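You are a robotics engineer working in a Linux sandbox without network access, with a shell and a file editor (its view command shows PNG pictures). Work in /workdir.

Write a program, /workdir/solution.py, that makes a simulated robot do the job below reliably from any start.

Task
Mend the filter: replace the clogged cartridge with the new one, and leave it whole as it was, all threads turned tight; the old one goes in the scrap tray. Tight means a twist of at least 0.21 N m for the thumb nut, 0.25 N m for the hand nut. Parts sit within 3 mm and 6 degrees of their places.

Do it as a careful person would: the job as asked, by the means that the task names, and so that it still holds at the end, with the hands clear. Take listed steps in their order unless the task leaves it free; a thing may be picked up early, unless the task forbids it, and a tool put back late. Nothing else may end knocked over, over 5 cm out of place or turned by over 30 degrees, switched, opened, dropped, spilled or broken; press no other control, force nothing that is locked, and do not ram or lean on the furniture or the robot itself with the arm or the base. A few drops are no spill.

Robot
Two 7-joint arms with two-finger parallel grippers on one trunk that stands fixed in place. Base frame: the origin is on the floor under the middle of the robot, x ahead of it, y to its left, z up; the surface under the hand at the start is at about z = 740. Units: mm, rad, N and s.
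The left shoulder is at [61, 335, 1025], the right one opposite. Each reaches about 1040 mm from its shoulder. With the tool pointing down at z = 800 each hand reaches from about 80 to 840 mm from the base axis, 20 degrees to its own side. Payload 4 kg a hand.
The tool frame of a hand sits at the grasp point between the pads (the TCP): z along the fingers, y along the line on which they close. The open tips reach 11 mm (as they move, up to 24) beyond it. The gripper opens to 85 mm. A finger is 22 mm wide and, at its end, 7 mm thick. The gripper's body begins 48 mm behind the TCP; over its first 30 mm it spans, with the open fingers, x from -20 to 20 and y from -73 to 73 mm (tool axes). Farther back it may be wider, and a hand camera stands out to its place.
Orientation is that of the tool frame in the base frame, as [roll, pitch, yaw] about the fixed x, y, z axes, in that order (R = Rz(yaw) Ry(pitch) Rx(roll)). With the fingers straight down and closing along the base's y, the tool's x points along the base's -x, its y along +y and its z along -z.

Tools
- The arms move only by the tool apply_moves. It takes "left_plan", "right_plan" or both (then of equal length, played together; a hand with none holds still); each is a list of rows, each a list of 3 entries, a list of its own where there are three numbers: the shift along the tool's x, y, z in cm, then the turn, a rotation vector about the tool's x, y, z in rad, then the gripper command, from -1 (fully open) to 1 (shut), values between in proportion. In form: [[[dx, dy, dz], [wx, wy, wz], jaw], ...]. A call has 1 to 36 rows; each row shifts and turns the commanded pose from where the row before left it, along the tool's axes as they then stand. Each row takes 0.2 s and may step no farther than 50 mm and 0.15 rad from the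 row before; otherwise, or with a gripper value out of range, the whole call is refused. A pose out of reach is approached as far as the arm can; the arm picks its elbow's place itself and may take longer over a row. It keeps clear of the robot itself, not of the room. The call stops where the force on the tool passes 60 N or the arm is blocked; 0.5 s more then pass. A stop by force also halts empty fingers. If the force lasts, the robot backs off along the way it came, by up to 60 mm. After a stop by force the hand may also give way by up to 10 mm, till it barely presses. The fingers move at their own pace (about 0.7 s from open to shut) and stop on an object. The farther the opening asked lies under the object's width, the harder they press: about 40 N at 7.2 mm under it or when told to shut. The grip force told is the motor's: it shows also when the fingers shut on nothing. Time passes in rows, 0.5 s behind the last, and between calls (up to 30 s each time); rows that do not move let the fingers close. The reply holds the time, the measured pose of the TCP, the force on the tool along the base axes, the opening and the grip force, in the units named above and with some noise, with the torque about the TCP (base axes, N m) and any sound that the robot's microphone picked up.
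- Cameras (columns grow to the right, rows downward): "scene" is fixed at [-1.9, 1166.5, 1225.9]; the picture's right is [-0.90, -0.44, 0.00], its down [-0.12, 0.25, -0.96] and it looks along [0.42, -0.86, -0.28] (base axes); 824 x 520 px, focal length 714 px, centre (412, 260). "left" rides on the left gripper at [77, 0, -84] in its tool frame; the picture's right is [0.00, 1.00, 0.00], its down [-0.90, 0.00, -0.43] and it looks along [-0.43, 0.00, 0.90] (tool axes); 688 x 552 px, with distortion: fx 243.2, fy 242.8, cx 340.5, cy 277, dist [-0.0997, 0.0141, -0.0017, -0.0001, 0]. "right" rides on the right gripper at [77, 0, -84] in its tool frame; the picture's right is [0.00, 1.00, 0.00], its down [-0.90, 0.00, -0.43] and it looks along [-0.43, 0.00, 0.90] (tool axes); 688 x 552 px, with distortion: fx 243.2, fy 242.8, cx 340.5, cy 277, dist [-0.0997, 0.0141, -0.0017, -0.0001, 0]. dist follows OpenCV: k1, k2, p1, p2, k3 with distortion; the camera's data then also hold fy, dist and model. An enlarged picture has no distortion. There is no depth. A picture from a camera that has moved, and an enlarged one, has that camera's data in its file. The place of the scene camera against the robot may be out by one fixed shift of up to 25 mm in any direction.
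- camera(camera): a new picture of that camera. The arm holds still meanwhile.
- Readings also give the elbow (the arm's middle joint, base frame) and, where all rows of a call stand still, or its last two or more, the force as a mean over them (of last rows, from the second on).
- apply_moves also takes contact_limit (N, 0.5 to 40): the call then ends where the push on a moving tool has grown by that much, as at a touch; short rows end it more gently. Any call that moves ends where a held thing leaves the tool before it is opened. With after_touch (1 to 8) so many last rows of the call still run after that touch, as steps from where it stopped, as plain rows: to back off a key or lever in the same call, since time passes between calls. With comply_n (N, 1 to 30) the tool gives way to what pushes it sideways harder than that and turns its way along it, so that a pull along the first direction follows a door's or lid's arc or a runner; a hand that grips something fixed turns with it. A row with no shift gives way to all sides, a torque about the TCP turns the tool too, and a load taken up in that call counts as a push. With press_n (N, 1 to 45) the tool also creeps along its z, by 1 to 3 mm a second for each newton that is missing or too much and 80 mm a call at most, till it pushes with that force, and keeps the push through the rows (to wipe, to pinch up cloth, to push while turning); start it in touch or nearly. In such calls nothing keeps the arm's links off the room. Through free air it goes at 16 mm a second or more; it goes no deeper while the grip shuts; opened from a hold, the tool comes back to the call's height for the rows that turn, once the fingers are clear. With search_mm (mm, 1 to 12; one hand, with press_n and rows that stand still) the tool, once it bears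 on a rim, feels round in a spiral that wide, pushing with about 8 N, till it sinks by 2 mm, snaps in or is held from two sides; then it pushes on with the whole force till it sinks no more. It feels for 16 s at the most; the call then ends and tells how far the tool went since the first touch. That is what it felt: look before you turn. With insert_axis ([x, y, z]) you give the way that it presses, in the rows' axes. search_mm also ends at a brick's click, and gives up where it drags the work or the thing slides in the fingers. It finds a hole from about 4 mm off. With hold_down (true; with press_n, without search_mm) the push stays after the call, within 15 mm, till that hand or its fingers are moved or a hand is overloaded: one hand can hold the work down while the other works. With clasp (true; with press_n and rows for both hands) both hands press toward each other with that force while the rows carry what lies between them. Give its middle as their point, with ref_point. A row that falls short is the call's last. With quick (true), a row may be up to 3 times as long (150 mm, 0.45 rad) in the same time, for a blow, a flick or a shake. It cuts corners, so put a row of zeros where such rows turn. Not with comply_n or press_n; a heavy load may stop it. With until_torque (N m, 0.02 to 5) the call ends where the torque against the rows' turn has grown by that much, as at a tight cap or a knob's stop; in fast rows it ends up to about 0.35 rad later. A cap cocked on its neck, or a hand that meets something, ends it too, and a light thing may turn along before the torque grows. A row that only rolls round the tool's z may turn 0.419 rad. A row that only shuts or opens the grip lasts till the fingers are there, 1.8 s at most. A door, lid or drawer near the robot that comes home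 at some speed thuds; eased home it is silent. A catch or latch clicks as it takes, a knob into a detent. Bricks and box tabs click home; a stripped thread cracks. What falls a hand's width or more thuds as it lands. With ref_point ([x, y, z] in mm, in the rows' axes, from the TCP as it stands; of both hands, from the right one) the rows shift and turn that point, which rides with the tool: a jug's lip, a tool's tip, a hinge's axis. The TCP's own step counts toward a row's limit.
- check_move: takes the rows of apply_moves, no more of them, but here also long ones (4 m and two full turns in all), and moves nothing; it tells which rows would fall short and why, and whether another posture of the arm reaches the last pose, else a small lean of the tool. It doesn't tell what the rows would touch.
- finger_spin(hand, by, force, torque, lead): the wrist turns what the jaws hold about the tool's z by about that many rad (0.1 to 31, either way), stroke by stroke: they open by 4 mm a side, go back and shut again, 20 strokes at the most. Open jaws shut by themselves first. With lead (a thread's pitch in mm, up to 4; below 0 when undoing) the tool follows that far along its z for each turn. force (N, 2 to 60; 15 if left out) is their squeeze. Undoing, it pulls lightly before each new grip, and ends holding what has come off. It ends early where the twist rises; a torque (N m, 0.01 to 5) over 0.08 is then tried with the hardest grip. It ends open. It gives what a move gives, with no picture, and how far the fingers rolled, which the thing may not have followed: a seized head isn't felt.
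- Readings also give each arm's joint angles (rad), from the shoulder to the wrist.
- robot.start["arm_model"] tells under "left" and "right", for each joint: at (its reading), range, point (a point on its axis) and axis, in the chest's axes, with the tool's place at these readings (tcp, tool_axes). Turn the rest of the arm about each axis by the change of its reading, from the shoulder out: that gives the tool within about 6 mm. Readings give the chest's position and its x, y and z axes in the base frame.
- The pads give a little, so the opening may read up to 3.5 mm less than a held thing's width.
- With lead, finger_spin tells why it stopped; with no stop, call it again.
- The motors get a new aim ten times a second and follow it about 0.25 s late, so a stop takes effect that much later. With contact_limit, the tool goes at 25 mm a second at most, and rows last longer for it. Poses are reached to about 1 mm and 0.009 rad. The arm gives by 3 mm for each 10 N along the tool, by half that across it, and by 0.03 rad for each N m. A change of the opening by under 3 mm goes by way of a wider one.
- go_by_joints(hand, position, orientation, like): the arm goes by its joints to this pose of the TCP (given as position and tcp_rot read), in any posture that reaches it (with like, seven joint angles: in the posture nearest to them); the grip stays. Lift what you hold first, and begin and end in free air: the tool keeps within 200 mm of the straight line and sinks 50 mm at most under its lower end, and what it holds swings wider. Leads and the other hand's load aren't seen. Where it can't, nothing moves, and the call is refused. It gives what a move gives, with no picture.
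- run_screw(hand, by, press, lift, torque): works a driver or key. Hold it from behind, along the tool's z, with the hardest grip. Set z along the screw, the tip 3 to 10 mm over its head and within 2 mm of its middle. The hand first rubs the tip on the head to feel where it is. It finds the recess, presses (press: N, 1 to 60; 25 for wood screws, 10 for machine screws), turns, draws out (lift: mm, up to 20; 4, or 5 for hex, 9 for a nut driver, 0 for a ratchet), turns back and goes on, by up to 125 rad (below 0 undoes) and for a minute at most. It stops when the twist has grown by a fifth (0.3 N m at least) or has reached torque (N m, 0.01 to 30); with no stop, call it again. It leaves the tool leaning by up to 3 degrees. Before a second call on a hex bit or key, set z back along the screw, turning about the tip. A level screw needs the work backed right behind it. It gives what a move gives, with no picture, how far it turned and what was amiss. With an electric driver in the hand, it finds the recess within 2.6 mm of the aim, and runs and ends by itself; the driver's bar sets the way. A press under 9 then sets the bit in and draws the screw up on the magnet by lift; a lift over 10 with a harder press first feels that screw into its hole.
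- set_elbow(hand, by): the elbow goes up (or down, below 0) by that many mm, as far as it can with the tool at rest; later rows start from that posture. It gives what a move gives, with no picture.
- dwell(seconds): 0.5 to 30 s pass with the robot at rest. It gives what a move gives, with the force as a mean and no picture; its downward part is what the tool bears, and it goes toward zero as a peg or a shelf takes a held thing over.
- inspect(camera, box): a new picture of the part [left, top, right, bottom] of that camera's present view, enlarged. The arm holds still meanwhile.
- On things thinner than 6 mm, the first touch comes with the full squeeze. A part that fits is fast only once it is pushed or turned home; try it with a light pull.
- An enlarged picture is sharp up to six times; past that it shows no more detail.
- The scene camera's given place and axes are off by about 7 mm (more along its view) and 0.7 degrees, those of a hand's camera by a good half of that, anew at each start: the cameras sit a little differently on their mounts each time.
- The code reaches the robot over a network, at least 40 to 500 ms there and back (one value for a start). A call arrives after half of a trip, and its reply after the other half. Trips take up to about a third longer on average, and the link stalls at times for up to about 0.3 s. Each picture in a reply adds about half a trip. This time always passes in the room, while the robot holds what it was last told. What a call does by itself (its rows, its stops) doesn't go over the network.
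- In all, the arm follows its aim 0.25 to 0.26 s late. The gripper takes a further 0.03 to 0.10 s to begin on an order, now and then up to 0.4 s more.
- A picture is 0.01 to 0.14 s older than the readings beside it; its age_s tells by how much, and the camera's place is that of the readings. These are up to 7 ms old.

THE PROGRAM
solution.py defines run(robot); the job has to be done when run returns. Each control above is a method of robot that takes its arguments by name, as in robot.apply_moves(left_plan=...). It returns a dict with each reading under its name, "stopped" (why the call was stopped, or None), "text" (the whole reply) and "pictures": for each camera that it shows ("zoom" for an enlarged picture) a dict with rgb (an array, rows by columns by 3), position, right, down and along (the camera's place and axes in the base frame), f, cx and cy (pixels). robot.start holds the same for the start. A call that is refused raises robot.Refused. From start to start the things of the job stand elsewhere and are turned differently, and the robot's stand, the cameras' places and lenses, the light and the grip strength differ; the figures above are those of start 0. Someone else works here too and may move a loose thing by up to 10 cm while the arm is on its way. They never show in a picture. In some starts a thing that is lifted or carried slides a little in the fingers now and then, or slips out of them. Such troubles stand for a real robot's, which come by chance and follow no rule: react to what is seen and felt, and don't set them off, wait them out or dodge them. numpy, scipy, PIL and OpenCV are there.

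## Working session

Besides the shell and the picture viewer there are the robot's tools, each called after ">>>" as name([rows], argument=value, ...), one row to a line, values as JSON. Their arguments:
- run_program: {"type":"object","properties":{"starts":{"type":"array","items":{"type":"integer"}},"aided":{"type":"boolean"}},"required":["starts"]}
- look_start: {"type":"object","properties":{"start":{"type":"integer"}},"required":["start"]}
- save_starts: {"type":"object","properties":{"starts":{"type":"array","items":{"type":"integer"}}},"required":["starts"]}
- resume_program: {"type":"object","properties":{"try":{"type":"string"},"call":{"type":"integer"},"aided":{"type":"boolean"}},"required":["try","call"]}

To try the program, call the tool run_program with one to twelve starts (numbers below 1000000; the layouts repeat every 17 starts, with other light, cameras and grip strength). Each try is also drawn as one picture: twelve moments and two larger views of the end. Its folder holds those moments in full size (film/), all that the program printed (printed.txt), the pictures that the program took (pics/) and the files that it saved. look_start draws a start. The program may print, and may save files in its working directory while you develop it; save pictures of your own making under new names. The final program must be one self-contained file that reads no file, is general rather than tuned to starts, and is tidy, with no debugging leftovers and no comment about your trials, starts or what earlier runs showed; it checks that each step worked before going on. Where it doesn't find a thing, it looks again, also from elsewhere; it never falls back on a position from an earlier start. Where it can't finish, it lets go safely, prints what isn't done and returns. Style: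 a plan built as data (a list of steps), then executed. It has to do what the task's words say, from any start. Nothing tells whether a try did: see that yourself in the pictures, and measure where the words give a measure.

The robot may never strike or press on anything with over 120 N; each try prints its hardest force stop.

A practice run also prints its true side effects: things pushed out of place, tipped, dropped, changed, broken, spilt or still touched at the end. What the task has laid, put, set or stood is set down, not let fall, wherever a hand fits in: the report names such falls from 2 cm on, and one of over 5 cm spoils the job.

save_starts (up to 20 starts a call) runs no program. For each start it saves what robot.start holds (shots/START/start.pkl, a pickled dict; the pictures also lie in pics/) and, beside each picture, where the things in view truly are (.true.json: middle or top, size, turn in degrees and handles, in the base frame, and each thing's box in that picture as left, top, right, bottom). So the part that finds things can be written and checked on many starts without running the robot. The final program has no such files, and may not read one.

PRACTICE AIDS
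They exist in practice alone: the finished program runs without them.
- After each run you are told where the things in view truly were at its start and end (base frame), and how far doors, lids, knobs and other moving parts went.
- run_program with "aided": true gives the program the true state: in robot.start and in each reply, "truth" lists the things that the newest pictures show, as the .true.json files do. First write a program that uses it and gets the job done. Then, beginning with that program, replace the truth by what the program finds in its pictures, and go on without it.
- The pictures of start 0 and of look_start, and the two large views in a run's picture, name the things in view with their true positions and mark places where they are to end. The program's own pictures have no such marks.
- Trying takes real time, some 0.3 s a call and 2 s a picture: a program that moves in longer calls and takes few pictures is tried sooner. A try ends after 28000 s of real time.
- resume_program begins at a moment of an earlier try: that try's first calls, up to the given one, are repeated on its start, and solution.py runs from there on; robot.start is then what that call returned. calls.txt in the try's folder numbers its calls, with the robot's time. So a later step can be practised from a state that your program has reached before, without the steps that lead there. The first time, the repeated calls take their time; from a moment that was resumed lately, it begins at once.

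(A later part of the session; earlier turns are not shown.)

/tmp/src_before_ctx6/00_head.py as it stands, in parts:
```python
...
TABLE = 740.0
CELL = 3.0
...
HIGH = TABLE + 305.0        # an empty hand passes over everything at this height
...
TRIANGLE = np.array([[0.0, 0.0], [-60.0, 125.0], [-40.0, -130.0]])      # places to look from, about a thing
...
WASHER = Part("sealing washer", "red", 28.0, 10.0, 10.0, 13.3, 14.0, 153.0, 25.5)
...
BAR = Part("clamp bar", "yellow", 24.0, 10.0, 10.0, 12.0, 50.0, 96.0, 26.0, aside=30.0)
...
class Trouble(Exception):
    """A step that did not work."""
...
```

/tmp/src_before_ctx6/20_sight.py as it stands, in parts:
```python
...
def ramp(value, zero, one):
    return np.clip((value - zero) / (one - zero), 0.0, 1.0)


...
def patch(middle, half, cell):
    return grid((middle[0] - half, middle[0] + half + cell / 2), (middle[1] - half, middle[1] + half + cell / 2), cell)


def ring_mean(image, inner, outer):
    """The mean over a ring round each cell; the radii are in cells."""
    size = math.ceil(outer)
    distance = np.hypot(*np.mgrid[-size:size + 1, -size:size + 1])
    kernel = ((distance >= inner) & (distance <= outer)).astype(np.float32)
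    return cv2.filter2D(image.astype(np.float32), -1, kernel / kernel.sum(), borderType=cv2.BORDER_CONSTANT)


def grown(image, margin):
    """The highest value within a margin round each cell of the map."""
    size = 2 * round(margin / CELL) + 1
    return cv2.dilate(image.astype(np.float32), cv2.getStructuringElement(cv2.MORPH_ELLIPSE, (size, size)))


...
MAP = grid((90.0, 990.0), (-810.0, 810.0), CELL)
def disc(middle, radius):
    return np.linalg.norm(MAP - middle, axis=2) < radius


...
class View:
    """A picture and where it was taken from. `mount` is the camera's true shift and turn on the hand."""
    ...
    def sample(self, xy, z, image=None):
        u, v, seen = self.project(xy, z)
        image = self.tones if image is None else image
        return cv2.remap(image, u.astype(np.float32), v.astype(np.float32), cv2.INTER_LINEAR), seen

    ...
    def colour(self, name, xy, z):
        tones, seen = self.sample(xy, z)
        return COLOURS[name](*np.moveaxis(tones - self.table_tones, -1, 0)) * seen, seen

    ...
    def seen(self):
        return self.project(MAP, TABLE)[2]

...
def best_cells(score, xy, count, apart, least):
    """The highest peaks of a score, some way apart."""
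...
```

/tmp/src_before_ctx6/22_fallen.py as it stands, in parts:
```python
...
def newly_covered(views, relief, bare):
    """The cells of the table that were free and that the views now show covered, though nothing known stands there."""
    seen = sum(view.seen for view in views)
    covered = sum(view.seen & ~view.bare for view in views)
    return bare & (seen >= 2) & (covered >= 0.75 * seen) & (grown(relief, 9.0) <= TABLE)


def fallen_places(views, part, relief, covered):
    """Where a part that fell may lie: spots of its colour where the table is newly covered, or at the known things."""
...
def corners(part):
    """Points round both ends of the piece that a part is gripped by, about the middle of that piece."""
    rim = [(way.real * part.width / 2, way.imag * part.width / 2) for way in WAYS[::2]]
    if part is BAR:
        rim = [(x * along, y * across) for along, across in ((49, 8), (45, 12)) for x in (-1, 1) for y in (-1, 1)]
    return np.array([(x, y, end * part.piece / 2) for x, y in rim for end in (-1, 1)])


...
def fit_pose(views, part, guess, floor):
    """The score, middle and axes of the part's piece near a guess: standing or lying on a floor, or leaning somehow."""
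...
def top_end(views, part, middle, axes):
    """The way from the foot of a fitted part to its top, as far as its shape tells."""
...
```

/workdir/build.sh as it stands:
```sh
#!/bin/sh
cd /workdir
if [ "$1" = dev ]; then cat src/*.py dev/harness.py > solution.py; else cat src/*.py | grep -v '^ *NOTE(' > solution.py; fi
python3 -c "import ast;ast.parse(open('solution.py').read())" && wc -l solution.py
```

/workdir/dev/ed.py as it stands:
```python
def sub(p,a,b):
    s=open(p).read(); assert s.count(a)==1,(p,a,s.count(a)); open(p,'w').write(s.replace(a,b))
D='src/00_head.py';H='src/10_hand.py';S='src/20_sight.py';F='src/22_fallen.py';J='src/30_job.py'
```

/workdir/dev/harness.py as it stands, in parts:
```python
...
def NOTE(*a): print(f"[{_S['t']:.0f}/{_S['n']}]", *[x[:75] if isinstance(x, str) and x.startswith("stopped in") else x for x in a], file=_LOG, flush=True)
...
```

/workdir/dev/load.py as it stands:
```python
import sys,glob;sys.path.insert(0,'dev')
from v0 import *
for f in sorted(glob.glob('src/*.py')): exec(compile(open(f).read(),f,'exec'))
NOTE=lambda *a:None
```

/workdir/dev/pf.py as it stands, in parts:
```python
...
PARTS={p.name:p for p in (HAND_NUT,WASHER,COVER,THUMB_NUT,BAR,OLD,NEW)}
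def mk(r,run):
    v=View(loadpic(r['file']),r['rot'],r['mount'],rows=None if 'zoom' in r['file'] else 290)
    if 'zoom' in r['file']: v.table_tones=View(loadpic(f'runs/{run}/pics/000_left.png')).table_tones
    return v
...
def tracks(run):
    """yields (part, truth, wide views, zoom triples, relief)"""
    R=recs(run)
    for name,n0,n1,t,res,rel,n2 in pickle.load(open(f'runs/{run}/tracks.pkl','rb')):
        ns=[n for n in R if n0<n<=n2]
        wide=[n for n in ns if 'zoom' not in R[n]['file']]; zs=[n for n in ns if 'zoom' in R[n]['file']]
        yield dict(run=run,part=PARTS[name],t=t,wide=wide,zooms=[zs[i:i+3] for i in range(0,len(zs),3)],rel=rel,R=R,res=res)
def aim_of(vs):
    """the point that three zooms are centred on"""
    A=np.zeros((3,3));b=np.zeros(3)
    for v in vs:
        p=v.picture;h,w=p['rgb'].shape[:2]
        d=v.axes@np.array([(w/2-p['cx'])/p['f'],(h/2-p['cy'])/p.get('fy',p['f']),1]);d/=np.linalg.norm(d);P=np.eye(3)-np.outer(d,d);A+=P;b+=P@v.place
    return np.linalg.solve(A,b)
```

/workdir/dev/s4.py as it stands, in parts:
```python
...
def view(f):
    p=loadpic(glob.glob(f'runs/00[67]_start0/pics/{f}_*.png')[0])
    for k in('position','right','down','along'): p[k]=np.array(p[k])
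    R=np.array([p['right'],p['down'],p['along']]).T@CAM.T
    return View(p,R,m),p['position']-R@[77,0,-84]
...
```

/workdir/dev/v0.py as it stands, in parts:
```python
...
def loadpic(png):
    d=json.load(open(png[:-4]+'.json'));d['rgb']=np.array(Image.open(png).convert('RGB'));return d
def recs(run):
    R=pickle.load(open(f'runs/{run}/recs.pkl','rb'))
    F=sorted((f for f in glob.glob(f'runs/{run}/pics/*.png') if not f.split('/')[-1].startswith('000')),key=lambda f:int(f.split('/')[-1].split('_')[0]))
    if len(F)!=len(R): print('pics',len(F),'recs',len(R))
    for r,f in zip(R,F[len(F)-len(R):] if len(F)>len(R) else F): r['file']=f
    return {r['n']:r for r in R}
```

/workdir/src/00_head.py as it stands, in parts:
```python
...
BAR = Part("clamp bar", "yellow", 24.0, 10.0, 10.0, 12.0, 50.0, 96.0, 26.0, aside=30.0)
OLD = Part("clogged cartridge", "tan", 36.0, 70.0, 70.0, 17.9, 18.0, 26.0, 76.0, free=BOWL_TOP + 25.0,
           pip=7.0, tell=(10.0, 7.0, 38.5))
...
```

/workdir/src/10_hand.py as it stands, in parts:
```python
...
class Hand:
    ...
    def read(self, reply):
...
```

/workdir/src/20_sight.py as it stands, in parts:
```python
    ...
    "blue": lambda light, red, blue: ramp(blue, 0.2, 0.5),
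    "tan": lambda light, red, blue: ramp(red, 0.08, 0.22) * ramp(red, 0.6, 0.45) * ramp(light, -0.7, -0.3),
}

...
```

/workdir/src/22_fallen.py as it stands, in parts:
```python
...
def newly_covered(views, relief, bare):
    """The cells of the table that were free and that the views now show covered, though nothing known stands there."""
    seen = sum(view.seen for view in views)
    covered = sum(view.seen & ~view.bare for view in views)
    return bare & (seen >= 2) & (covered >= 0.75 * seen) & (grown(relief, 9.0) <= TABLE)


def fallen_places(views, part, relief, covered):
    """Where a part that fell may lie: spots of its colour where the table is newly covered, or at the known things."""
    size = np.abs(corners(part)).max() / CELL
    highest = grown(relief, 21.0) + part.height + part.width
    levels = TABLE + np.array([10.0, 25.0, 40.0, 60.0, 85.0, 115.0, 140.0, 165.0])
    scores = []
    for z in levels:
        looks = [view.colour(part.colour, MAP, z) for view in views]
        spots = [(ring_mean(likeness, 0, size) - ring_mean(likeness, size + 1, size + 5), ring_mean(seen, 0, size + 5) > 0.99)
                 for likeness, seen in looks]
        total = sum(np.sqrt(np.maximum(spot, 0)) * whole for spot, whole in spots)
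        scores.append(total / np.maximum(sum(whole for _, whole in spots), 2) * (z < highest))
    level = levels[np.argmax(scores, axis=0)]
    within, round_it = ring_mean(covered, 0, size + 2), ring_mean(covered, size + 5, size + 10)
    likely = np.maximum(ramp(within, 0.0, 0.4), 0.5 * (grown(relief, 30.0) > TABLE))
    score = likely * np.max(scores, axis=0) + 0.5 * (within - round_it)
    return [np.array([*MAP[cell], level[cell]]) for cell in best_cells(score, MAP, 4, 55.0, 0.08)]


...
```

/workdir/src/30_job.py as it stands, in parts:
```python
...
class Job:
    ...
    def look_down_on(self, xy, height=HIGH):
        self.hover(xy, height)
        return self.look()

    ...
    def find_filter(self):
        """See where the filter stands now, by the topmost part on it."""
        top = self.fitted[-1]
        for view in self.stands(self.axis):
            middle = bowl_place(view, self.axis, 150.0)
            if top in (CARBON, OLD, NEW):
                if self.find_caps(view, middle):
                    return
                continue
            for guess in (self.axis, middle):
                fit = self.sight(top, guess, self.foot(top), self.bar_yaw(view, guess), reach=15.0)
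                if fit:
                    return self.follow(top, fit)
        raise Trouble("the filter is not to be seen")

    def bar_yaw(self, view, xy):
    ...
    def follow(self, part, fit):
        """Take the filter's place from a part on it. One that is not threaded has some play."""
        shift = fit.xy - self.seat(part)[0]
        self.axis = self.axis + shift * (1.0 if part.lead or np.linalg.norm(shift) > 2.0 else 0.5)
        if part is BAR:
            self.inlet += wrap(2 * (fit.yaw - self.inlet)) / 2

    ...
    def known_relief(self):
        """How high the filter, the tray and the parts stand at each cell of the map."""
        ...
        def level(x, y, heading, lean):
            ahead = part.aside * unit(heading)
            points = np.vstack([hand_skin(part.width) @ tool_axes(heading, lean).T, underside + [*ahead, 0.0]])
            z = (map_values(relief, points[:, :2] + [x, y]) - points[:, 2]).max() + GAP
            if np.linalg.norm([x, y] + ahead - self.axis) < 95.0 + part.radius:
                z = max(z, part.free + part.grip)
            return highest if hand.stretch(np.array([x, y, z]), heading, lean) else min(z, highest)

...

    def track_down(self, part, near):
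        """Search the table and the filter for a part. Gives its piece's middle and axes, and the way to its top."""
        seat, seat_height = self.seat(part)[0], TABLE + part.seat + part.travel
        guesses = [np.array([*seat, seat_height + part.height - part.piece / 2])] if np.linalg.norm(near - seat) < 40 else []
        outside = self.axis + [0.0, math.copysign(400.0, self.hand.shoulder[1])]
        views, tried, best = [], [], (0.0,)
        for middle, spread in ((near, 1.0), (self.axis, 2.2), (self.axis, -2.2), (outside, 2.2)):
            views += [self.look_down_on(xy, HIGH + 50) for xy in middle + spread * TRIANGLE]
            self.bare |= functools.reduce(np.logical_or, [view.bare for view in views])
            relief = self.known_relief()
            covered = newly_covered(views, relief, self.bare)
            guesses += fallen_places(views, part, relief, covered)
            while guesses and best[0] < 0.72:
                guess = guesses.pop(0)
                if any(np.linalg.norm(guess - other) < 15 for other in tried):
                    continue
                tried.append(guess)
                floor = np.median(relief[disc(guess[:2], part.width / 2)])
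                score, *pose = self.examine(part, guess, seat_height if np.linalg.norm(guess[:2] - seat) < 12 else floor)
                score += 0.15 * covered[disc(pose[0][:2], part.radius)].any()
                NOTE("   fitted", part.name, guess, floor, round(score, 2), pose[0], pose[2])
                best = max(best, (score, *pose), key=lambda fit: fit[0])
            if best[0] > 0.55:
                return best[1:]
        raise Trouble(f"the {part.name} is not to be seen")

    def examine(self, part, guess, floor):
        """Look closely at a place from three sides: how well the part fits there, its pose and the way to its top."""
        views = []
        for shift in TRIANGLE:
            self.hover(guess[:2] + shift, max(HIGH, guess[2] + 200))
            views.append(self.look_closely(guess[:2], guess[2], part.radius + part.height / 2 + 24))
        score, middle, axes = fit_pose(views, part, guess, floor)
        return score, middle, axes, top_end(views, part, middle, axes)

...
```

```bash
cd /workdir && cat > dev/b_make.py <<'E'
# caches the searches of a drop run for offline work: python3 dev/b_make.py 020
exec(open('dev/pf.py').read())
import re
from multiprocessing import Pool
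def one(run):
    out=[];done=set();R=recs(run);L=open(f'runs/{run}/log.txt').read()
    first=[n for n in sorted(R) if 'zoom' not in R[n]['file']][:4]
    bare=functools.reduce(np.logical_or,[mk(R[n],run).bare for n in first]+[View(loadpic(f'runs/{run}/pics/000_{c}.png')).bare for c in ('left','right')])
    bare|=disc(np.array(eval(re.search(r'T new cartridge (\[.*?\])',L).group(1)))[:2],45)
    ax=np.array(eval(re.search(r'T filter head (\[.*?\])',L).group(1)))[:2]
    for T in tracks(run):
        if T['t'] is None or T['t'][0][2]<700 or not T['wide']: continue
        if T['res'] is not None and np.linalg.norm(T['res'][0]-T['t'][0])>30: continue
        key=(T['part'].name,*np.round(T['t'][0]/8))
        if key in done: continue
        done.add(key)
        rel=T['rel'].copy();n,lab=cv2.connectedComponents((rel>TABLE).astype(np.uint8))
        for k in range(1,n):
            if rel[lab==k].max()>930 or (lab==k).sum()>9000 and not (lab==k)[disc(ax,10)].any(): rel[(lab==k)&~disc(ax,112)]=TABLE
        bare=bare|functools.reduce(np.logical_or,[mk(R[n],run).bare for n in T['wide'][:3]])
        strip=lambda n:{k:R[n][k] for k in ('file','rot','mount','n')}
        out.append(dict(run=run,part=T['part'].name,t=T['t'],wide=[strip(n) for n in T['wide']],zooms=[[strip(n) for n in z] for z in T['zooms']],rel=rel,bare=bare,axis=ax,res=T['res']))
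    return out
runs=[r[5:] for a in sys.argv[1:] for r in sorted(glob.glob(f'runs/{a}*')) if not r.endswith('020_start55')]
B=sum(Pool(2).map(one,runs),[]);pickle.dump(B,open('/tmp/bench.pkl','wb'));print(len(B))
E
time python3 dev/b_make.py 020
cat > dev/b_cand.py <<'E'
exec(open('dev/pf.py').read())
from multiprocessing import Pool
B=pickle.load(open('/tmp/bench.pkl','rb'))
def one(i):
    b=B[i];part=PARTS[b['part']];vs=[mk(r,b['run']) for r in b['wide'][:3]];t=b['t'][0]
    g=fallen_places(vs,part,b['rel'],newly_covered(vs,b['rel'],b['bare']))
    d=[np.linalg.norm(x[:2]-t[:2]) for x in g];k=[j for j,x in enumerate(d) if x<(22 if part.width<40 and part.height<30 and part is not BAR else 30)]
    return f"{i} {b['run']} {part.name} {t} tilt {b['t'][1]} axis {np.linalg.norm(t[:2]-b['axis']):.0f} rank {k[0] if k else None} {(g[k[0]]-t).round() if k else np.array(g).round().tolist()}",k[0] if k else 9
O=Pool(2).map(one,range(len(B)))
print('\n'.join(s for s,k in O if k or len(sys.argv)>1));print(np.bincount([k for s,k in O]))
E
time python3 dev/b_cand.py
```

```text
74
2 020_start44 clogged cartridge [455. 123. 804.] tilt 0 axis 35 rank 1 [ 1.  3. -4.]
3 020_start44 thumb nut [462. 120. 854.] tilt 0 axis 36 rank 1 [0. 0. 1.]
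6 020_start45 clogged cartridge [384. 124. 804.] tilt 0 axis 36 rank 2 [ 12.  -1. -24.]
14 020_start46 clogged cartridge [360.  43. 784.] tilt 90 axis 27 rank None [[588.0, 483.0, 800.0], [555.0, 570.0, 750.0], [606.0, 537.0, 765.0], [393.0, 309.0, 825.0]]
15 020_start46 new cartridge [401. 239. 758.] tilt 90 axis 181 rank 1 [1. 4. 7.]
16 020_start46 new cartridge [505. 624. 778.] tilt 0 axis 578 rank 2 [-16.   0.  22.]
17 020_start46 new cartridge [372. 265. 778.] tilt 0 axis 206 rank 1 [-15.   2.  47.]
18 020_start46 new cartridge [370. 268. 778.] tilt 0 axis 209 rank 1 [-16.   2.  47.]
19 020_start46 sealing washer [402. 160. 762.] tilt 90 axis 103 rank 1 [  6.   8. -12.]
22 020_start47 sealing washer [530. 108. 753.] tilt 180 axis 84 rank 2 [ 4.  0. -3.]
27 020_start48 clamp bar [326.  65. 841.] tilt 0 axis 1 rank 3 [  4.   1. -16.]
31 020_start49 filter cover [413.  372.  857.5] tilt 0 axis 344 rank None [[654.0, 48.0, 765.0], [444.0, -90.0, 765.0], [432.0, 330.0, 765.0], [363.0, 96.0, 765.0]]
32 020_start49 clogged cartridge [394.  60. 804.] tilt 0 axis 36 rank 1 [ -7. -21.  51.]
39 020_start49 filter cover [364.  183.  857.5] tilt 0 axis 162 rank None [[369.0, 135.0, 765.0], [354.0, 234.0, 750.0], [696.0, 540.0, 750.0], [750.0, 579.0, 750.0]]
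52 020_start51 sealing washer [463. 209. 879.] tilt 0 axis 42 rank None [[228.0, -51.0, 765.0], [225.0, 6.0, 765.0], [480.0, -204.0, 750.0], [231.0, 69.0, 765.0]]
59 020_start52 new cartridge [519. 645. 778.] tilt 0 axis 463 rank 1 [-15.   6.  22.]
61 020_start52 clamp bar [358. 775. 745.] tilt 180 axis 582 rank 2 [-22.  14.   5.]
62 020_start53 new cartridge [449.  27. 778.] tilt 0 axis 162 rank 1 [-11.   9.  22.]
65 020_start54 clogged cartridge [350. 204. 789.] tilt 81 axis 45 rank None [[459.0, 594.0, 750.0], [438.0, 543.0, 825.0], [291.0, 24.0, 765.0], [657.0, 678.0, 750.0]]
68 020_start54 filter cover [373.  403.  857.5] tilt 0 axis 216 rank None [[306.0, -270.0, 750.0], [369.0, 450.0, 750.0], [411.0, 270.0, 765.0], [375.0, 354.0, 750.0]]
69 020_start54 filter cover [409.  372.  857.5] tilt 0 axis 185 rank None [[303.0, -270.0, 750.0], [420.0, 333.0, 765.0], [357.0, -282.0, 750.0], [594.0, 120.0, 750.0]]
[53  9  4  1  0  0  0  0  0  7]
real	0m29.264s
user	0m46.539s
sys	0m7.132s

real	1m12.365s
user	2m12.424s
sys	0m2.104s
```

```bash
cd /workdir && cat > /tmp/d.py <<'E'
exec(open('dev/pf.py').read())
B=pickle.load(open('/tmp/bench.pkl','rb'))
rows=[]
for i in map(int,sys.argv[1:]):
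    b=B[i];part=PARTS[b['part']];vs=[mk(r,b['run']) for r in b['wide'][:3]];t=b['t'][0]
    cov=newly_covered(vs,b['rel'],b['bare'])
    ims=[v.sample(MAP,TABLE,v.picture['rgb'])[0]*v.seen[...,None] for v in vs]
    im=(np.sum(ims,axis=0)/np.maximum(sum(v.seen for v in vs),1)[...,None]).astype(np.uint8)
    m=np.dstack([cov*255,b['bare']*70,(b['rel']>TABLE)*160]).astype(np.uint8)
    c=np.round((t[:2]-MAP[0,0])/CELL).astype(int)
    m=np.ascontiguousarray(m);cv2.circle(m,(int(c[1]),int(c[0])),12,(255,255,0),1)
    rows.append(np.hstack([im,m])[:240])
Image.fromarray(np.vstack(rows)).save('/tmp/m.png')
E
python3 /tmp/d.py 14 31 52 68 22
```

```text
(no output)
```

View /tmp/m.png

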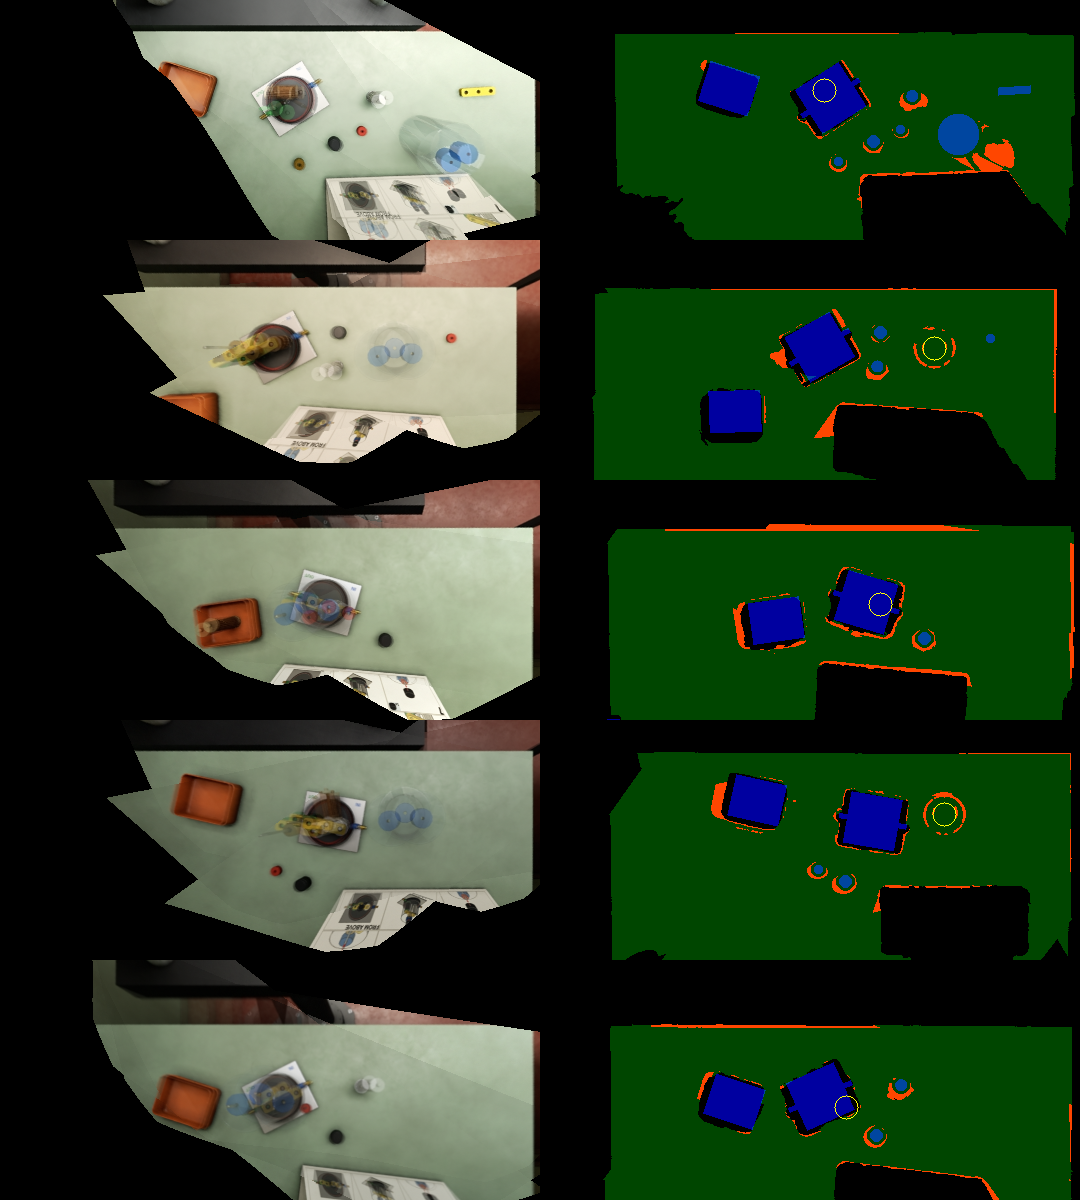

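```bash
cd /workdir && python3 - <<'E'
exec(open('dev/ed.py').read())
sub(S,'''    "tan": lambda light, red, blue: ramp(red, 0.08, 0.22) * ramp(red, 0.6, 0.45) * ramp(light, -0.7, -0.3),
''','''    "brown": lambda light, red, blue: (ramp(red - blue, 0.08, 0.3) * ramp(red + 0.45 * light, 0.45, 0.3)
                                       * ramp(blue, -0.6, -0.45) * ramp(light, -1.5, -1.1)),
''')
sub(D,'"clogged cartridge", "tan"','"clogged cartridge", "brown"')
E
cat > /tmp/e.py <<'E'
exec(open('dev/pf.py').read())
from multiprocessing import Pool
B=pickle.load(open('/tmp/bench.pkl','rb'))
levels = TABLE + np.array([10.0, 25.0, 40.0, 60.0, 85.0, 105.0, 120.0, 140.0, 165.0])
def one(i):
    b=B[i];part=PARTS[b['part']];vs=[mk(r,b['run']) for r in b['wide'][:3]]
    size = np.abs(corners(part)).max() / CELL;out=[]
    for z in levels:
        looks = [view.colour(part.colour, MAP, z) for view in vs]
        out.append([(ring_mean(l, 0, size), ring_mean(l, size + 1, size + 5), ring_mean(seen, 0, size + 5) > 0.99) for l, seen in looks])
    np.save(f'/tmp/sp{i}.npy',np.array(out,np.float16)[...,:240,:]); np.save(f'/tmp/cv{i}.npy',newly_covered(vs,b['rel'],b['bare'])[:240])
Pool(2).map(one,range(len(B)))
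E
time python3 /tmp/e.py; df -h /tmp | tail -1
```

```text
/dev/vda        252G  6.8G   75G   9% /
real	1m56.580s
user	3m27.807s
sys	0m6.540s
```

```bash
cd /workdir && cat > /tmp/f.py <<'E'
exec(open('dev/pf.py').read())
from multiprocessing import Pool
B=pickle.load(open('/tmp/bench.pkl','rb'))
levels = TABLE + np.array([10.0, 25.0, 40.0, 60.0, 85.0, 105.0, 120.0, 140.0, 165.0])
M=MAP[:240]
V=[dict(mode=m,base=b,w=w,op=op) for m in ('sqrt','geo','sq2') for b in (0.5,0.75) for w in (0.15,0.4) for op in (3,)]
def one(i):
    b=B[i];part=PARTS[b['part']];t=b['t'][0];sp=np.load(f'/tmp/sp{i}.npy').astype(np.float32);cov0=np.load(f'/tmp/cv{i}.npy')
    rel=b['rel'][:240];bare=b['bare'][:240];size = np.abs(corners(part)).max() / CELL
    highest = grown(rel, 21.0) + part.height + part.width
    spot=np.maximum(sp[:,:,0]-sp[:,:,1],0);whole=sp[:,:,2];n=whole.sum(axis=1)
    cols=dict(sqrt=(np.sqrt(spot)*whole).sum(axis=1)/np.maximum(n,2),geo=np.exp((np.log(spot+0.03)*whole).sum(axis=1)/np.maximum(n,1)*0.5)*ramp(n,0,2))
    cols['sq2']=cols['sqrt']**2
    res=[]
    for v in V:
        sc=cols[v['mode']]*(levels[:,None,None]<highest)
        cov=binary_opening(cov0,np.ones((v['op'],v['op'])))
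        within, round_it = ring_mean(cov, 0, size + 2), ring_mean(cov, size + 5, size + 10)
        allowed=bare|(grown(rel,30.0)>TABLE)
        score=sc.max(axis=0)*np.maximum(ramp(within,0,0.4),v['base']*allowed)+v['w']*(within-round_it)
        g=[np.array([*M[c],levels[sc[:,c[0],c[1]].argmax()]]) for c in best_cells(score,M,8,45.0,0.02)]
        k=[j for j,x in enumerate(g) if np.linalg.norm(x[:2]-t[:2])<(20 if part.width<40 and part.height<30 and part is not BAR else 28)]
        res.append(k[0] if k else 9)
    return res
O=np.array(Pool(2).map(one,range(len(B))))
for j,v in enumerate(V): print(v,np.bincount(O[:,j],minlength=10),[(i,B[i]['part'][:5],int(k)) for i,k in enumerate(O[:,j]) if k>1])
E
time python3 /tmp/f.py
```

```text
{'mode': 'sqrt', 'base': 0.5, 'w': 0.15, 'op': 3} [62  4  4  3  0  0  0  1  0  0] [(15, 'new c', 3), (16, 'new c', 2), (17, 'new c', 2), (19, 'seali', 3), (52, 'seali', 3), (59, 'new c', 2), (61, 'clamp', 7), (62, 'new c', 2)]
{'mode': 'sqrt', 'base': 0.5, 'w': 0.4, 'op': 3} [60  7  3  1  0  1  0  1  0  1] [(16, 'new c', 2), (27, 'clamp', 2), (39, 'filte', 5), (40, 'filte', 9), (52, 'seali', 7), (59, 'new c', 3), (61, 'clamp', 2)]
{'mode': 'sqrt', 'base': 0.75, 'w': 0.15, 'op': 3} [63  3  2  2  1  0  0  0  0  3] [(15, 'new c', 3), (16, 'new c', 3), (17, 'new c', 9), (18, 'new c', 9), (19, 'seali', 4), (59, 'new c', 2), (61, 'clamp', 9), (62, 'new c', 2)]
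{'mode': 'sqrt', 'base': 0.75, 'w': 0.4, 'op': 3} [62  5  3  3  0  0  0  0  0  1] [(16, 'new c', 2), (18, 'new c', 2), (19, 'seali', 2), (40, 'filte', 9), (52, 'seali', 3), (59, 'new c', 3), (61, 'clamp', 3)]
{'mode': 'geo', 'base': 0.5, 'w': 0.15, 'op': 3} [61  5  3  3  1  0  0  0  0  1] [(15, 'new c', 3), (19, 'seali', 4), (27, 'clamp', 2), (39, 'filte', 3), (52, 'seali', 3), (59, 'new c', 2), (61, 'clamp', 9), (62, 'new c', 2)]
{'mode': 'geo', 'base': 0.5, 'w': 0.4, 'op': 3} [58  7  5  1  1  1  0  1  0  0] [(14, 'clogg', 2), (16, 'new c', 2), (19, 'seali', 3), (22, 'seali', 2), (27, 'clamp', 4), (39, 'filte', 5), (52, 'seali', 7), (59, 'new c', 2), (61, 'clamp', 2)]
{'mode': 'geo', 'base': 0.75, 'w': 0.15, 'op': 3} [63  4  2  1  1  0  0  0  0  3] [(15, 'new c', 3), (17, 'new c', 9), (18, 'new c', 9), (19, 'seali', 4), (59, 'new c', 2), (61, 'clamp', 9), (62, 'new c', 2)]
{'mode': 'geo', 'base': 0.75, 'w': 0.4, 'op': 3} [62  6  2  3  0  0  0  0  0  1] [(16, 'new c', 2), (19, 'seali', 3), (39, 'filte', 3), (52, 'seali', 3), (59, 'new c', 2), (61, 'clamp', 9)]
{'mode': 'sq2', 'base': 0.5, 'w': 0.15, 'op': 3} [63  4  3  1  1  0  2  0  0  0] [(15, 'new c', 3), (17, 'new c', 6), (18, 'new c', 6), (19, 'seali', 4), (52, 'seali', 2), (59, 'new c', 2), (62, 'new c', 2)]
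{'mode': 'sq2', 'base': 0.5, 'w': 0.4, 'op': 3} [58  8  3  2  1  0  0  1  0  1] [(15, 'new c', 2), (16, 'new c', 2), (19, 'seali', 4), (27, 'clamp', 3), (39, 'filte', 7), (40, 'filte', 9), (52, 'seali', 3), (59, 'new c', 2)]
{'mode': 'sq2', 'base': 0.75, 'w': 0.15, 'op': 3} [63  3  2  2  0  0  2  0  0  2] [(7, 'new c', 2), (15, 'new c', 3), (16, 'new c', 6), (17, 'new c', 9), (18, 'new c', 9), (19, 'seali', 3), (59, 'new c', 2), (62, 'new c', 6)]
{'mode': 'sq2', 'base': 0.75, 'w': 0.4, 'op': 3} [62  4  2  0  2  1  0  0  0  3] [(15, 'new c', 2), (16, 'new c', 4), (17, 'new c', 9), (18, 'new c', 9), (19, 'seali', 4), (39, 'filte', 5), (40, 'filte', 9), (59, 'new c', 2)]
real	0m51.609s
user	1m30.788s
sys	0m3.495s
```

```bash
cd /workdir && python3 - <<'E'
exec(open('dev/ed.py').read())
sub(F,'''    return bare & (seen >= 2) & (covered >= 0.75 * seen) & (grown(relief, 9.0) <= TABLE)
''','''    return binary_opening(bare & (seen >= 2) & (covered >= 0.75 * seen) & (grown(relief, 9.0) <= TABLE), np.ones((3, 3)))
''')
sub(F,'''def fallen_places(views, part, relief, covered):
    """Where a part that fell may lie: spots of its colour where the table is newly covered, or at the known things."""
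    size = np.abs(corners(part)).max() / CELL
''','''def fallen_places(views, part, relief, bare):
    """Where a part that fell may lie, the likeliest first: spots of its colour, above all where the table is newly covered."""
    size = np.abs(corners(part)).max() / CELL
    covered = newly_covered(views, relief, bare)
''')
sub(F,"[10.0, 25.0, 40.0, 60.0, 85.0, 115.0, 140.0, 165.0]","[10.0, 25.0, 40.0, 60.0, 85.0, 105.0, 120.0, 140.0, 165.0]")
sub(F,'''    likely = np.maximum(ramp(within, 0.0, 0.4), 0.5 * (grown(relief, 30.0) > TABLE))
    score = likely * np.max(scores, axis=0) + 0.5 * (within - round_it)
    return [np.array([*MAP[cell], level[cell]]) for cell in best_cells(score, MAP, 4, 55.0, 0.08)]
''','''    likely = np.maximum(ramp(within, 0.0, 0.4), 0.6 * (bare | (grown(relief, 30.0) > TABLE)))
    score = likely * np.max(scores, axis=0) + 0.25 * (within - round_it)
    return [np.array([*MAP[cell], level[cell]]) for cell in best_cells(score, MAP, 20, 40.0, 0.08)]
''')
E
sed -i "s/newly_covered(vs,b\['rel'\],b\['bare'\]))/b['bare'])/" dev/b_cand.py; python3 dev/b_cand.py | cut -c1-150
cat > dev/b_fit.py <<'E'
exec(open('dev/pf.py').read())
from multiprocessing import Pool
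B=pickle.load(open('/tmp/bench.pkl','rb'))
J=[(b,z) for b in B if any(a in b['part'] for a in sys.argv[1:]) for z in b['zooms'] if len(z)==3]
def one(j):
    b,z=J[j];part=PARTS[b['part']];vs=[mk(r,b['run']) for r in z];t=b['t'][0];aim=aim_of(vs)
    floor=np.median(b['rel'][disc(aim[:2],part.width/2)]);d=np.linalg.norm(aim[:2]-t[:2])
    if np.linalg.norm(t[:2]-b['axis'])<40 and b['t'][1]<3 and d<12 and abs(t[2]-(TABLE+part.seat+part.height-part.piece/2))<5: floor=TABLE+part.seat
    sc,m,a=fit_pose(vs,part,aim,floor);up=top_end(vs,part,m,a);ok=np.linalg.norm(m-t)<9
    return f"{b['run']} {z[0]['n']} {part.name} {'TRUE ' if ok else 'NEAR ' if d<40 else 'false'} {sc:.2f} d {d:.0f} aim {aim.round()} err {(m-t).round(1)} tilt {b['t'][1]} got {np.degrees(np.arccos(up[2])):.0f}"
print('\n'.join(Pool(2).map(one,range(len(J)))))
E
time python3 dev/b_fit.py clogged
```

```text
15 020_start46 new cartridge [401. 239. 758.] tilt 90 axis 181 rank 3 [-2.  4.  7.]
16 020_start46 new cartridge [505. 624. 778.] tilt 0 axis 578 rank 3 [-16.   0.  67.]
17 020_start46 new cartridge [372. 265. 778.] tilt 0 axis 206 rank 3 [-15.   2.  67.]
18 020_start46 new cartridge [370. 268. 778.] tilt 0 axis 209 rank 2 [-16.   2.  67.]
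19 020_start46 sealing washer [402. 160. 762.] tilt 90 axis 103 rank 3 [  6.   5. -12.]
22 020_start47 sealing washer [530. 108. 753.] tilt 180 axis 84 rank 1 [ 4.  0. -3.]
39 020_start49 filter cover [364.  183.  857.5] tilt 0 axis 162 rank 1 [2. 0. 2.]
52 020_start51 sealing washer [463. 209. 879.] tilt 0 axis 42 rank 3 [ 2. -2.  1.]
58 020_start52 new cartridge [518. 348. 758.] tilt 90 axis 187 rank 1 [-11.   3.  -8.]
59 020_start52 new cartridge [519. 645. 778.] tilt 0 axis 463 rank 2 [-15.   6.  22.]
61 020_start52 clamp bar [358. 775. 745.] tilt 180 axis 582 rank 6 [-10.   8.   5.]
62 020_start53 new cartridge [449.  27. 778.] tilt 0 axis 162 rank 1 [-14.   6.  22.]
[62  4  2  5  0  0  1]
020_start44 422 clogged cartridge TRUE  0.78 d 12 aim [466. 118. 799.] err [ 0.4 -0.7 -3. ] tilt 0 got 180
020_start44 431 clogged cartridge false 0.17 d 181 aim [581. 252. 750.] err [104.1 131.  -29. ] tilt 0 got 180
020_start44 441 clogged cartridge false 0.05 d 384 aim [537. 498. 851.] err [ 88.  374.9 -46. ] tilt 0 got 90
020_start44 450 clogged cartridge false 0.24 d 171 aim [384. 278. 773.] err [-88.5 159.2 -29. ] tilt 0 got 180
020_start45 317 clogged cartridge TRUE  0.76 d 11 aim [394. 120. 804.] err [ 0.2  0.8 -3. ] tilt 0 got 180
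020_start45 327 clogged cartridge false 0.25 d 204 aim [457. 314. 909.] err [ 54.6 188.  -29. ] tilt 0 got 180
020_start45 336 clogged cartridge false 0.19 d 244 aim [556. 297. 755.] err [163.7 181.7 -29. ] tilt 0 got 180
020_start45 345 clogged cartridge TRUE  0.78 d 23 aim [406. 120. 783.] err [-0.2  0.8 -3. ] tilt 0 got 0
020_start45 354 clogged cartridge false 0.20 d 491 aim [548. 587. 758.] err [151.6 470.3 -36. ] tilt 0 got 90
020_start46 326 clogged cartridge false 0.32 d 48 aim [363.  91. 795.] err [ 0.7 19.4  0. ] tilt 90 got 90
020_start46 335 clogged cartridge false 0.13 d 500 aim [591. 486. 803.] err [222.6 457.8 -26. ] tilt 90 got 90
020_start46 344 clogged cartridge false 0.05 d 564 aim [555. 572. 755.] err [215.9 518.8  -9. ] tilt 90 got 0
020_start46 353 clogged cartridge false 0.18 d 555 aim [607. 540. 771.] err [263.2 498.4 -26. ] tilt 90 got 90
020_start46 362 clogged cartridge false 0.22 d 269 aim [397. 309. 827.] err [ 16.9 262.6  -9. ] tilt 90 got 180
020_start46 381 clogged cartridge false 0.31 d 256 aim [ 360. -213.  721.] err [  -1.5 -237.8  -36.6] tilt 90 got 92
020_start46 390 clogged cartridge false 0.27 d 297 aim [ 323. -251.  725.] err [ -41.9 -305.   -22. ] tilt 90 got 90
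020_start46 409 clogged cartridge false 0.07 d 569 aim [560. 576. 783.] err [256.7 506.8 -22.7] tilt 90 got 56
020_start46 418 clogged cartridge false 0.32 d 254 aim [ 357. -211.  723.] err [  -1.7 -237.8  -36.8] tilt 90 got 92
020_start46 427 clogged cartridge false 0.30 d 309 aim [ 339. -265.  716.] err [ -30.7 -329.1  -37.8] tilt 90 got 93
020_start46 446 clogged cartridge false 0.11 d 714 aim [732. 653. 758.] err [375.2 611.2 -26. ] tilt 90 got 90
020_start46 455 clogged cartridge false 0.13 d 536 aim [595. 525. 784.] err [237.  491.4 -26. ] tilt 90 got 90
020_start46 464 clogged cartridge TRUE  0.61 d 3 aim [358.  45. 771.] err [1. 4. 0.] tilt 90 got 90
020_start49 510 clogged cartridge TRUE  0.73 d 5 aim [396.  55. 780.] err [-1.1 -0.5 -3. ] tilt 0 got 0
020_start49 520 clogged cartridge false 0.03 d 398 aim [452. 454. 869.] err [ 39.5 380.9 -29. ] tilt 0 got 0
020_start49 529 clogged cartridge TRUE  0.71 d 25 aim [379.  39. 821.] err [-0.7 -0.4 -3. ] tilt 0 got 0
020_start49 538 clogged cartridge false 0.24 d 165 aim [485. 198. 744.] err [ 73.2 141.  -29. ] tilt 0 got 180
020_start49 547 clogged cartridge NEAR  0.28 d 30 aim [396.  90. 744.] err [  8.7  15.3 -23.8] tilt 0 got 160
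020_start50 478 clogged cartridge TRUE  0.80 d 11 aim [442. 178. 798.] err [-0.6  0.5 -3. ] tilt 0 got 180
020_start50 487 clogged cartridge false 0.17 d 182 aim [610. 141. 752.] err [178.4 -33.3 -13. ] tilt 0 got 180
020_start50 496 clogged cartridge false 0.24 d 384 aim [ 349. -194.  723.] err [ -84.8 -345.2  -46. ] tilt 0 got 90
020_start50 505 clogged cartridge false 0.27 d 325 aim [ 282. -107.  757.] err [-128.4 -276.4  -46. ] tilt 0 got 90
020_start52 474 clogged cartridge TRUE  0.70 d 14 aim [373.  51. 759.] err [2.6 3.2 0. ] tilt 90 got 90
020_start52 483 clogged cartridge false 0.24 d 389 aim [496. 424. 772.] err [104.5 361.5  17. ] tilt 90 got nan
020_start52 492 clogged cartridge false 0.29 d 204 aim [ 431. -133.  731.] err [  59.3 -198.7  -13.1] tilt 90 got 90
020_start52 501 clogged cartridge false 0.32 d 53 aim [386. 106. 794.] err [ 7.8 20.5 17. ] tilt 90 got 180
020_start52 550 clogged cartridge TRUE  0.78 d 19 aim [539. 651. 761.] err [ 0.2 -0.1 -3. ] tilt 0 got 0
020_start54 411 clogged cartridge TRUE  0.48 d 61 aim [410. 215. 795.] err [ 3.4 -0.6 -1.5] tilt 81 got 81
020_start54 420 clogged cartridge false 0.19 d 412 aim [470. 598. 748.] err [109.9 397.9 -31. ] tilt 81 got 90
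020_start54 429 clogged cartridge false 0.13 d 358 aim [451. 547. 820.] err [110.7 368.9 -14. ] tilt 81 got nan
020_start54 438 clogged cartridge false 0.26 d 198 aim [296.  13. 770.] err [ -59.6 -169.3  -14. ] tilt 81 got 180
020_start54 447 clogged cartridge false 0.11 d 574 aim [668. 681. 752.] err [315.3 440.4 -31. ] tilt 81 got 90
020_start54 466 clogged cartridge false 0.20 d 400 aim [467. 587. 765.] err [107.9 401.  -21. ] tilt 81 got 90
020_start54 475 clogged cartridge false 0.25 d 193 aim [297.  19. 784.] err [ -59.6 -169.1  -14. ] tilt 81 got 180
020_start54 484 clogged cartridge false 0.20 d 455 aim [466. 644. 747.] err [109.8 415.3 -31. ] tilt 81 got 90
020_start54 512 clogged cartridge false 0.10 d 601 aim [707. 687. 753.] err [364.2 444.5 -31. ] tilt 81 got 90
020_start54 521 clogged cartridge TRUE  0.55 d 12 aim [360. 197. 784.] err [ 3.6 -0.6 -1.2] tilt 81 got 82/workdir/dev/b_fit.py:10: RuntimeWarning: invalid value encountered in arccos
  return f"{b['run']} {z[0]['n']} {part.name} {'TRUE ' if ok else 'NEAR ' if d<40 else 'false'} {sc:.2f} d {d:.0f} aim {aim.round()} err {(m-t).round(1)} tilt {b['t'][1]} got {np.degrees(np.arccos(up[2])):.0f}"
/workdir/dev/b_fit.py:10: RuntimeWarning: invalid value encountered in arccos
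  return f"{b['run']} {z[0]['n']} {part.name} {'TRUE ' if ok else 'NEAR ' if d<40 else 'false'} {sc:.2f} d {d:.0f} aim {aim.round()} err {(m-t).round(1)} tilt {b['t'][1]} got {np.degrees(np.arccos(up[2])):.0f}"

real	5m3.468s
user	9m58.015s
sys	0m1.823s
```

```bash
cd /workdir && python3 - <<'E'
exec(open('dev/ed.py').read())
sub(F,"def fallen_places(views, part, relief, bare):","def fallen_places(views, part, relief, bare, near):")
sub(F,'''    score = likely * np.max(scores, axis=0) + 0.25 * (within - round_it)
''','''    score = likely * np.max(scores, axis=0) + 0.25 * (within - round_it)
    score *= 0.6 + 0.4 * np.exp(-np.linalg.norm(MAP - near, axis=2) / 150.0)
''')
sub(F,"best_cells(score, MAP, 20, 40.0, 0.08)","best_cells(score, MAP, 20, 40.0, 0.05)")
s=open(J).read()
a=s.index("    def track_down(");b=s.index("    def examine(")
s=s[:a]+'''    def track_down(self, part, near):
        """Search the table and the filter for a part. Gives its piece's middle and axes, and the way to its top."""
        seat, seat_height = self.seat(part)[0], TABLE + part.seat + part.travel
        in_place = [np.array([*seat, seat_height + part.height - part.piece / 2])] if math.dist(near, seat) < 40 else []
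        outside = self.axis + [0.0, math.copysign(400.0, self.hand.shoulder[1])]
        rounds = ((near, 1.0, 0.55), (self.axis, 2.2, 0.5), (self.axis, -2.2, 0.45), (outside, 2.2, 0.45))
        views, tried, best = [], [], (0.0,)
        for middle, spread, enough in rounds:
            views += [self.look_down_on(xy, HIGH + 50) for xy in middle + spread * TRIANGLE]
            self.bare |= functools.reduce(np.logical_or, [view.bare for view in views])
            relief = self.known_relief()
            covered = newly_covered(views, relief, self.bare)
            guesses = in_place + fallen_places(views, part, relief, self.bare, near)
            for guess in [guess for guess in guesses if all(math.dist(guess, other) > 20 for other in tried)][:5]:
                tried.append(guess)
                floor = seat_height if math.dist(guess[:2], seat) < 12 else np.median(relief[disc(guess[:2], part.width / 2)])
                score, *pose = self.examine(part, guess, floor)
                score += 0.15 * covered[disc(pose[0][:2], part.radius)].any()
                NOTE("   fitted", part.name, guess, floor, round(score, 2), pose[0], pose[2])
                best = max(best, (score, *pose), key=lambda fit: fit[0])
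                if score > 0.72:
                    break
            if best[0] > enough:
                return best[1:]
        raise Trouble(f"the {part.name} is not to be seen")

'''+s[b:]
open(J,'w').write(s)
sub(J,'''                if fit:
                    return self.follow(top, fit)
''','''                if fit and (fit.share > 0.75 or math.dist(fit.xy, self.axis) < 3.0):
                    return self.follow(top, fit)
''')
E
sed -i "s/b\['rel'\],b\['bare'\])/b['rel'],b['bare'],vs[0].place[:2])/" dev/b_cand.py; python3 dev/b_cand.py | cut -c1-150; ./build.sh dev
```

```text
17 020_start46 new cartridge [372. 265. 778.] tilt 0 axis 206 rank 1 [-15.   2.  67.]
19 020_start46 sealing washer [402. 160. 762.] tilt 90 axis 103 rank 1 [  6.   5. -12.]
52 020_start51 sealing washer [463. 209. 879.] tilt 0 axis 42 rank 1 [ 2. -2.  1.]
61 020_start52 clamp bar [358. 775. 745.] tilt 180 axis 582 rank 2 [-7.  8.  5.]
[70  3  1]
1666 solution.py
```

```bash
cd /workdir && cat > /tmp/g.py <<'E'
exec(open('dev/pf.py').read())
W={'sealing washer':[], 'clamp bar':[]}
for run in sorted(glob.glob('runs/020*')):
    run=run[5:];R=recs(run)
    for n,r in R.items():
        if 'face' in r and r['tilt'] in (0,180):
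            v=mk(r,run);part=PARTS[r['face']]
            h=22 if part is WASHER else 56
            im=v.sample(patch(r['xy'],h,2*h/250)[:250,:250],TABLE+10,v.picture['rgb'])[0].copy()
            cv2.putText(im,f"{run[-2:]} tilt {r['tilt']}",(4,16),0,0.6,(255,255,255),2)
            W[r['face']].append((r['tilt'],run,im))
rows=[]
for k,L in W.items():
    for tilt in (0,180):
        seen=set();ims=[]
        for t,run,im in L:
            if t==tilt and run not in seen: seen.add(run);ims.append(im)
        ims=(ims+[np.zeros((250,250,3),np.uint8)]*5)[:5];rows.append(np.hstack(ims))
Image.fromarray(np.vstack(rows)).save('/tmp/m.png')
E
python3 /tmp/g.py
```

```text
(no output)
```

View /tmp/m.png

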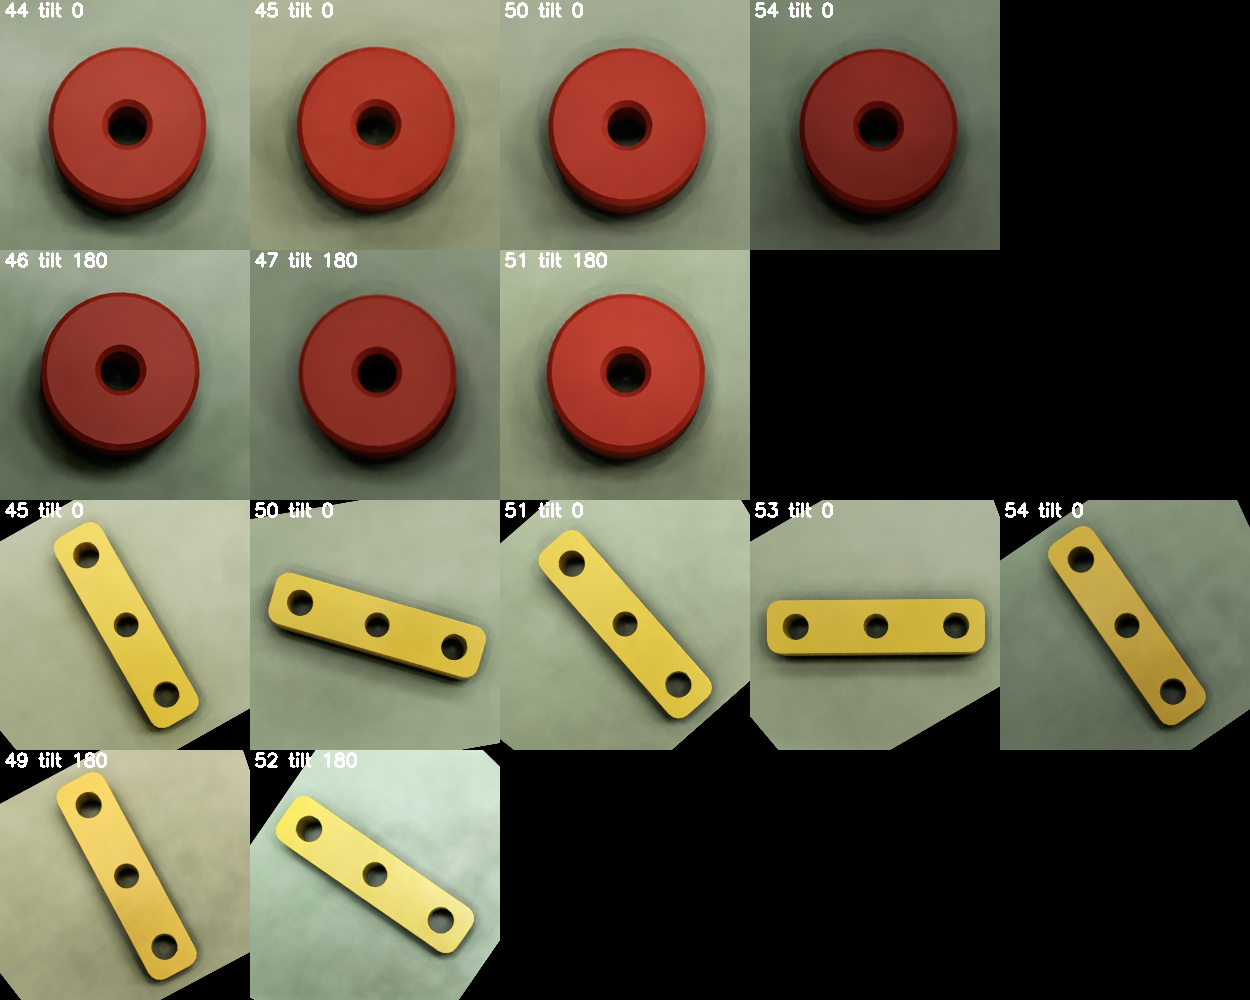

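```bash
cd /workdir && for f in runs/01[0-7]*/log.txt runs/020*/log.txt; do n=$(grep -c "slipped out\|has slid" $f); d=$(grep -c DROP $f); echo -n "$(echo $f | cut -d/ -f2):$n/$d "; done; echo; cat summ.py
```

```text
010_start2:1/0 010_start4:3/0 013_start0:0/0 013_start1:0/0 013_start11:0/0 013_start14:0/0 013_start15:1/0 013_start2:1/0 013_start3:0/0 013_start5:0/0 013_start7:2/0 013_start9:0/0 014_start0:0/0 014_start15:0/0 014_start5:0/0 015_start1:0/0 015_start5:0/0 016_start17:0/0 016_start18:1/0 016_start2:2/0 016_start20:0/0 016_start22:0/0 016_start23:0/0 016_start25:0/0 016_start27:0/0 016_start30:0/0 016_start33:0/0 016_start4:0/0 016_start7:0/0 017_start18:0/0 017_start2:2/0 017_start20:0/0 017_start23:0/0 017_start27:0/0 017_start30:0/0 017_start33:0/0 017_start4:3/0 017_start40:0/0 017_start41:0/0 017_start42:0/0 017_start43:0/0 020_start44:5/4 020_start45:5/5 020_start46:4/3 020_start47:4/4 020_start48:4/4 020_start49:7/5 020_start50:3/3 020_start51:6/5 020_start52:5/5 020_start53:2/1 020_start54:4/5 020_start55:0/0 
import json,pickle,sys
for s in range(17):
    d=pickle.load(open(f'shots/{s}/start.pkl','rb'))
    T={}
    for c in ['scene','left','right']:
        for t in json.load(open(f'shots/{s}/pics/000_{c}.true.json'))['things']:
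            T[t['name']]=t
    print('== ',s,d['left_position'],d['right_position'],d['chest position'],d['pictures']['scene']['position'], d['left_tcp_rot'],d['right_tcp_rot'])
    for n,t in sorted(T.items()):
        print('   ',n,t.get('centre',t.get('top')),t['size'],t['yaw'],t.get('foot_top_z'))
```

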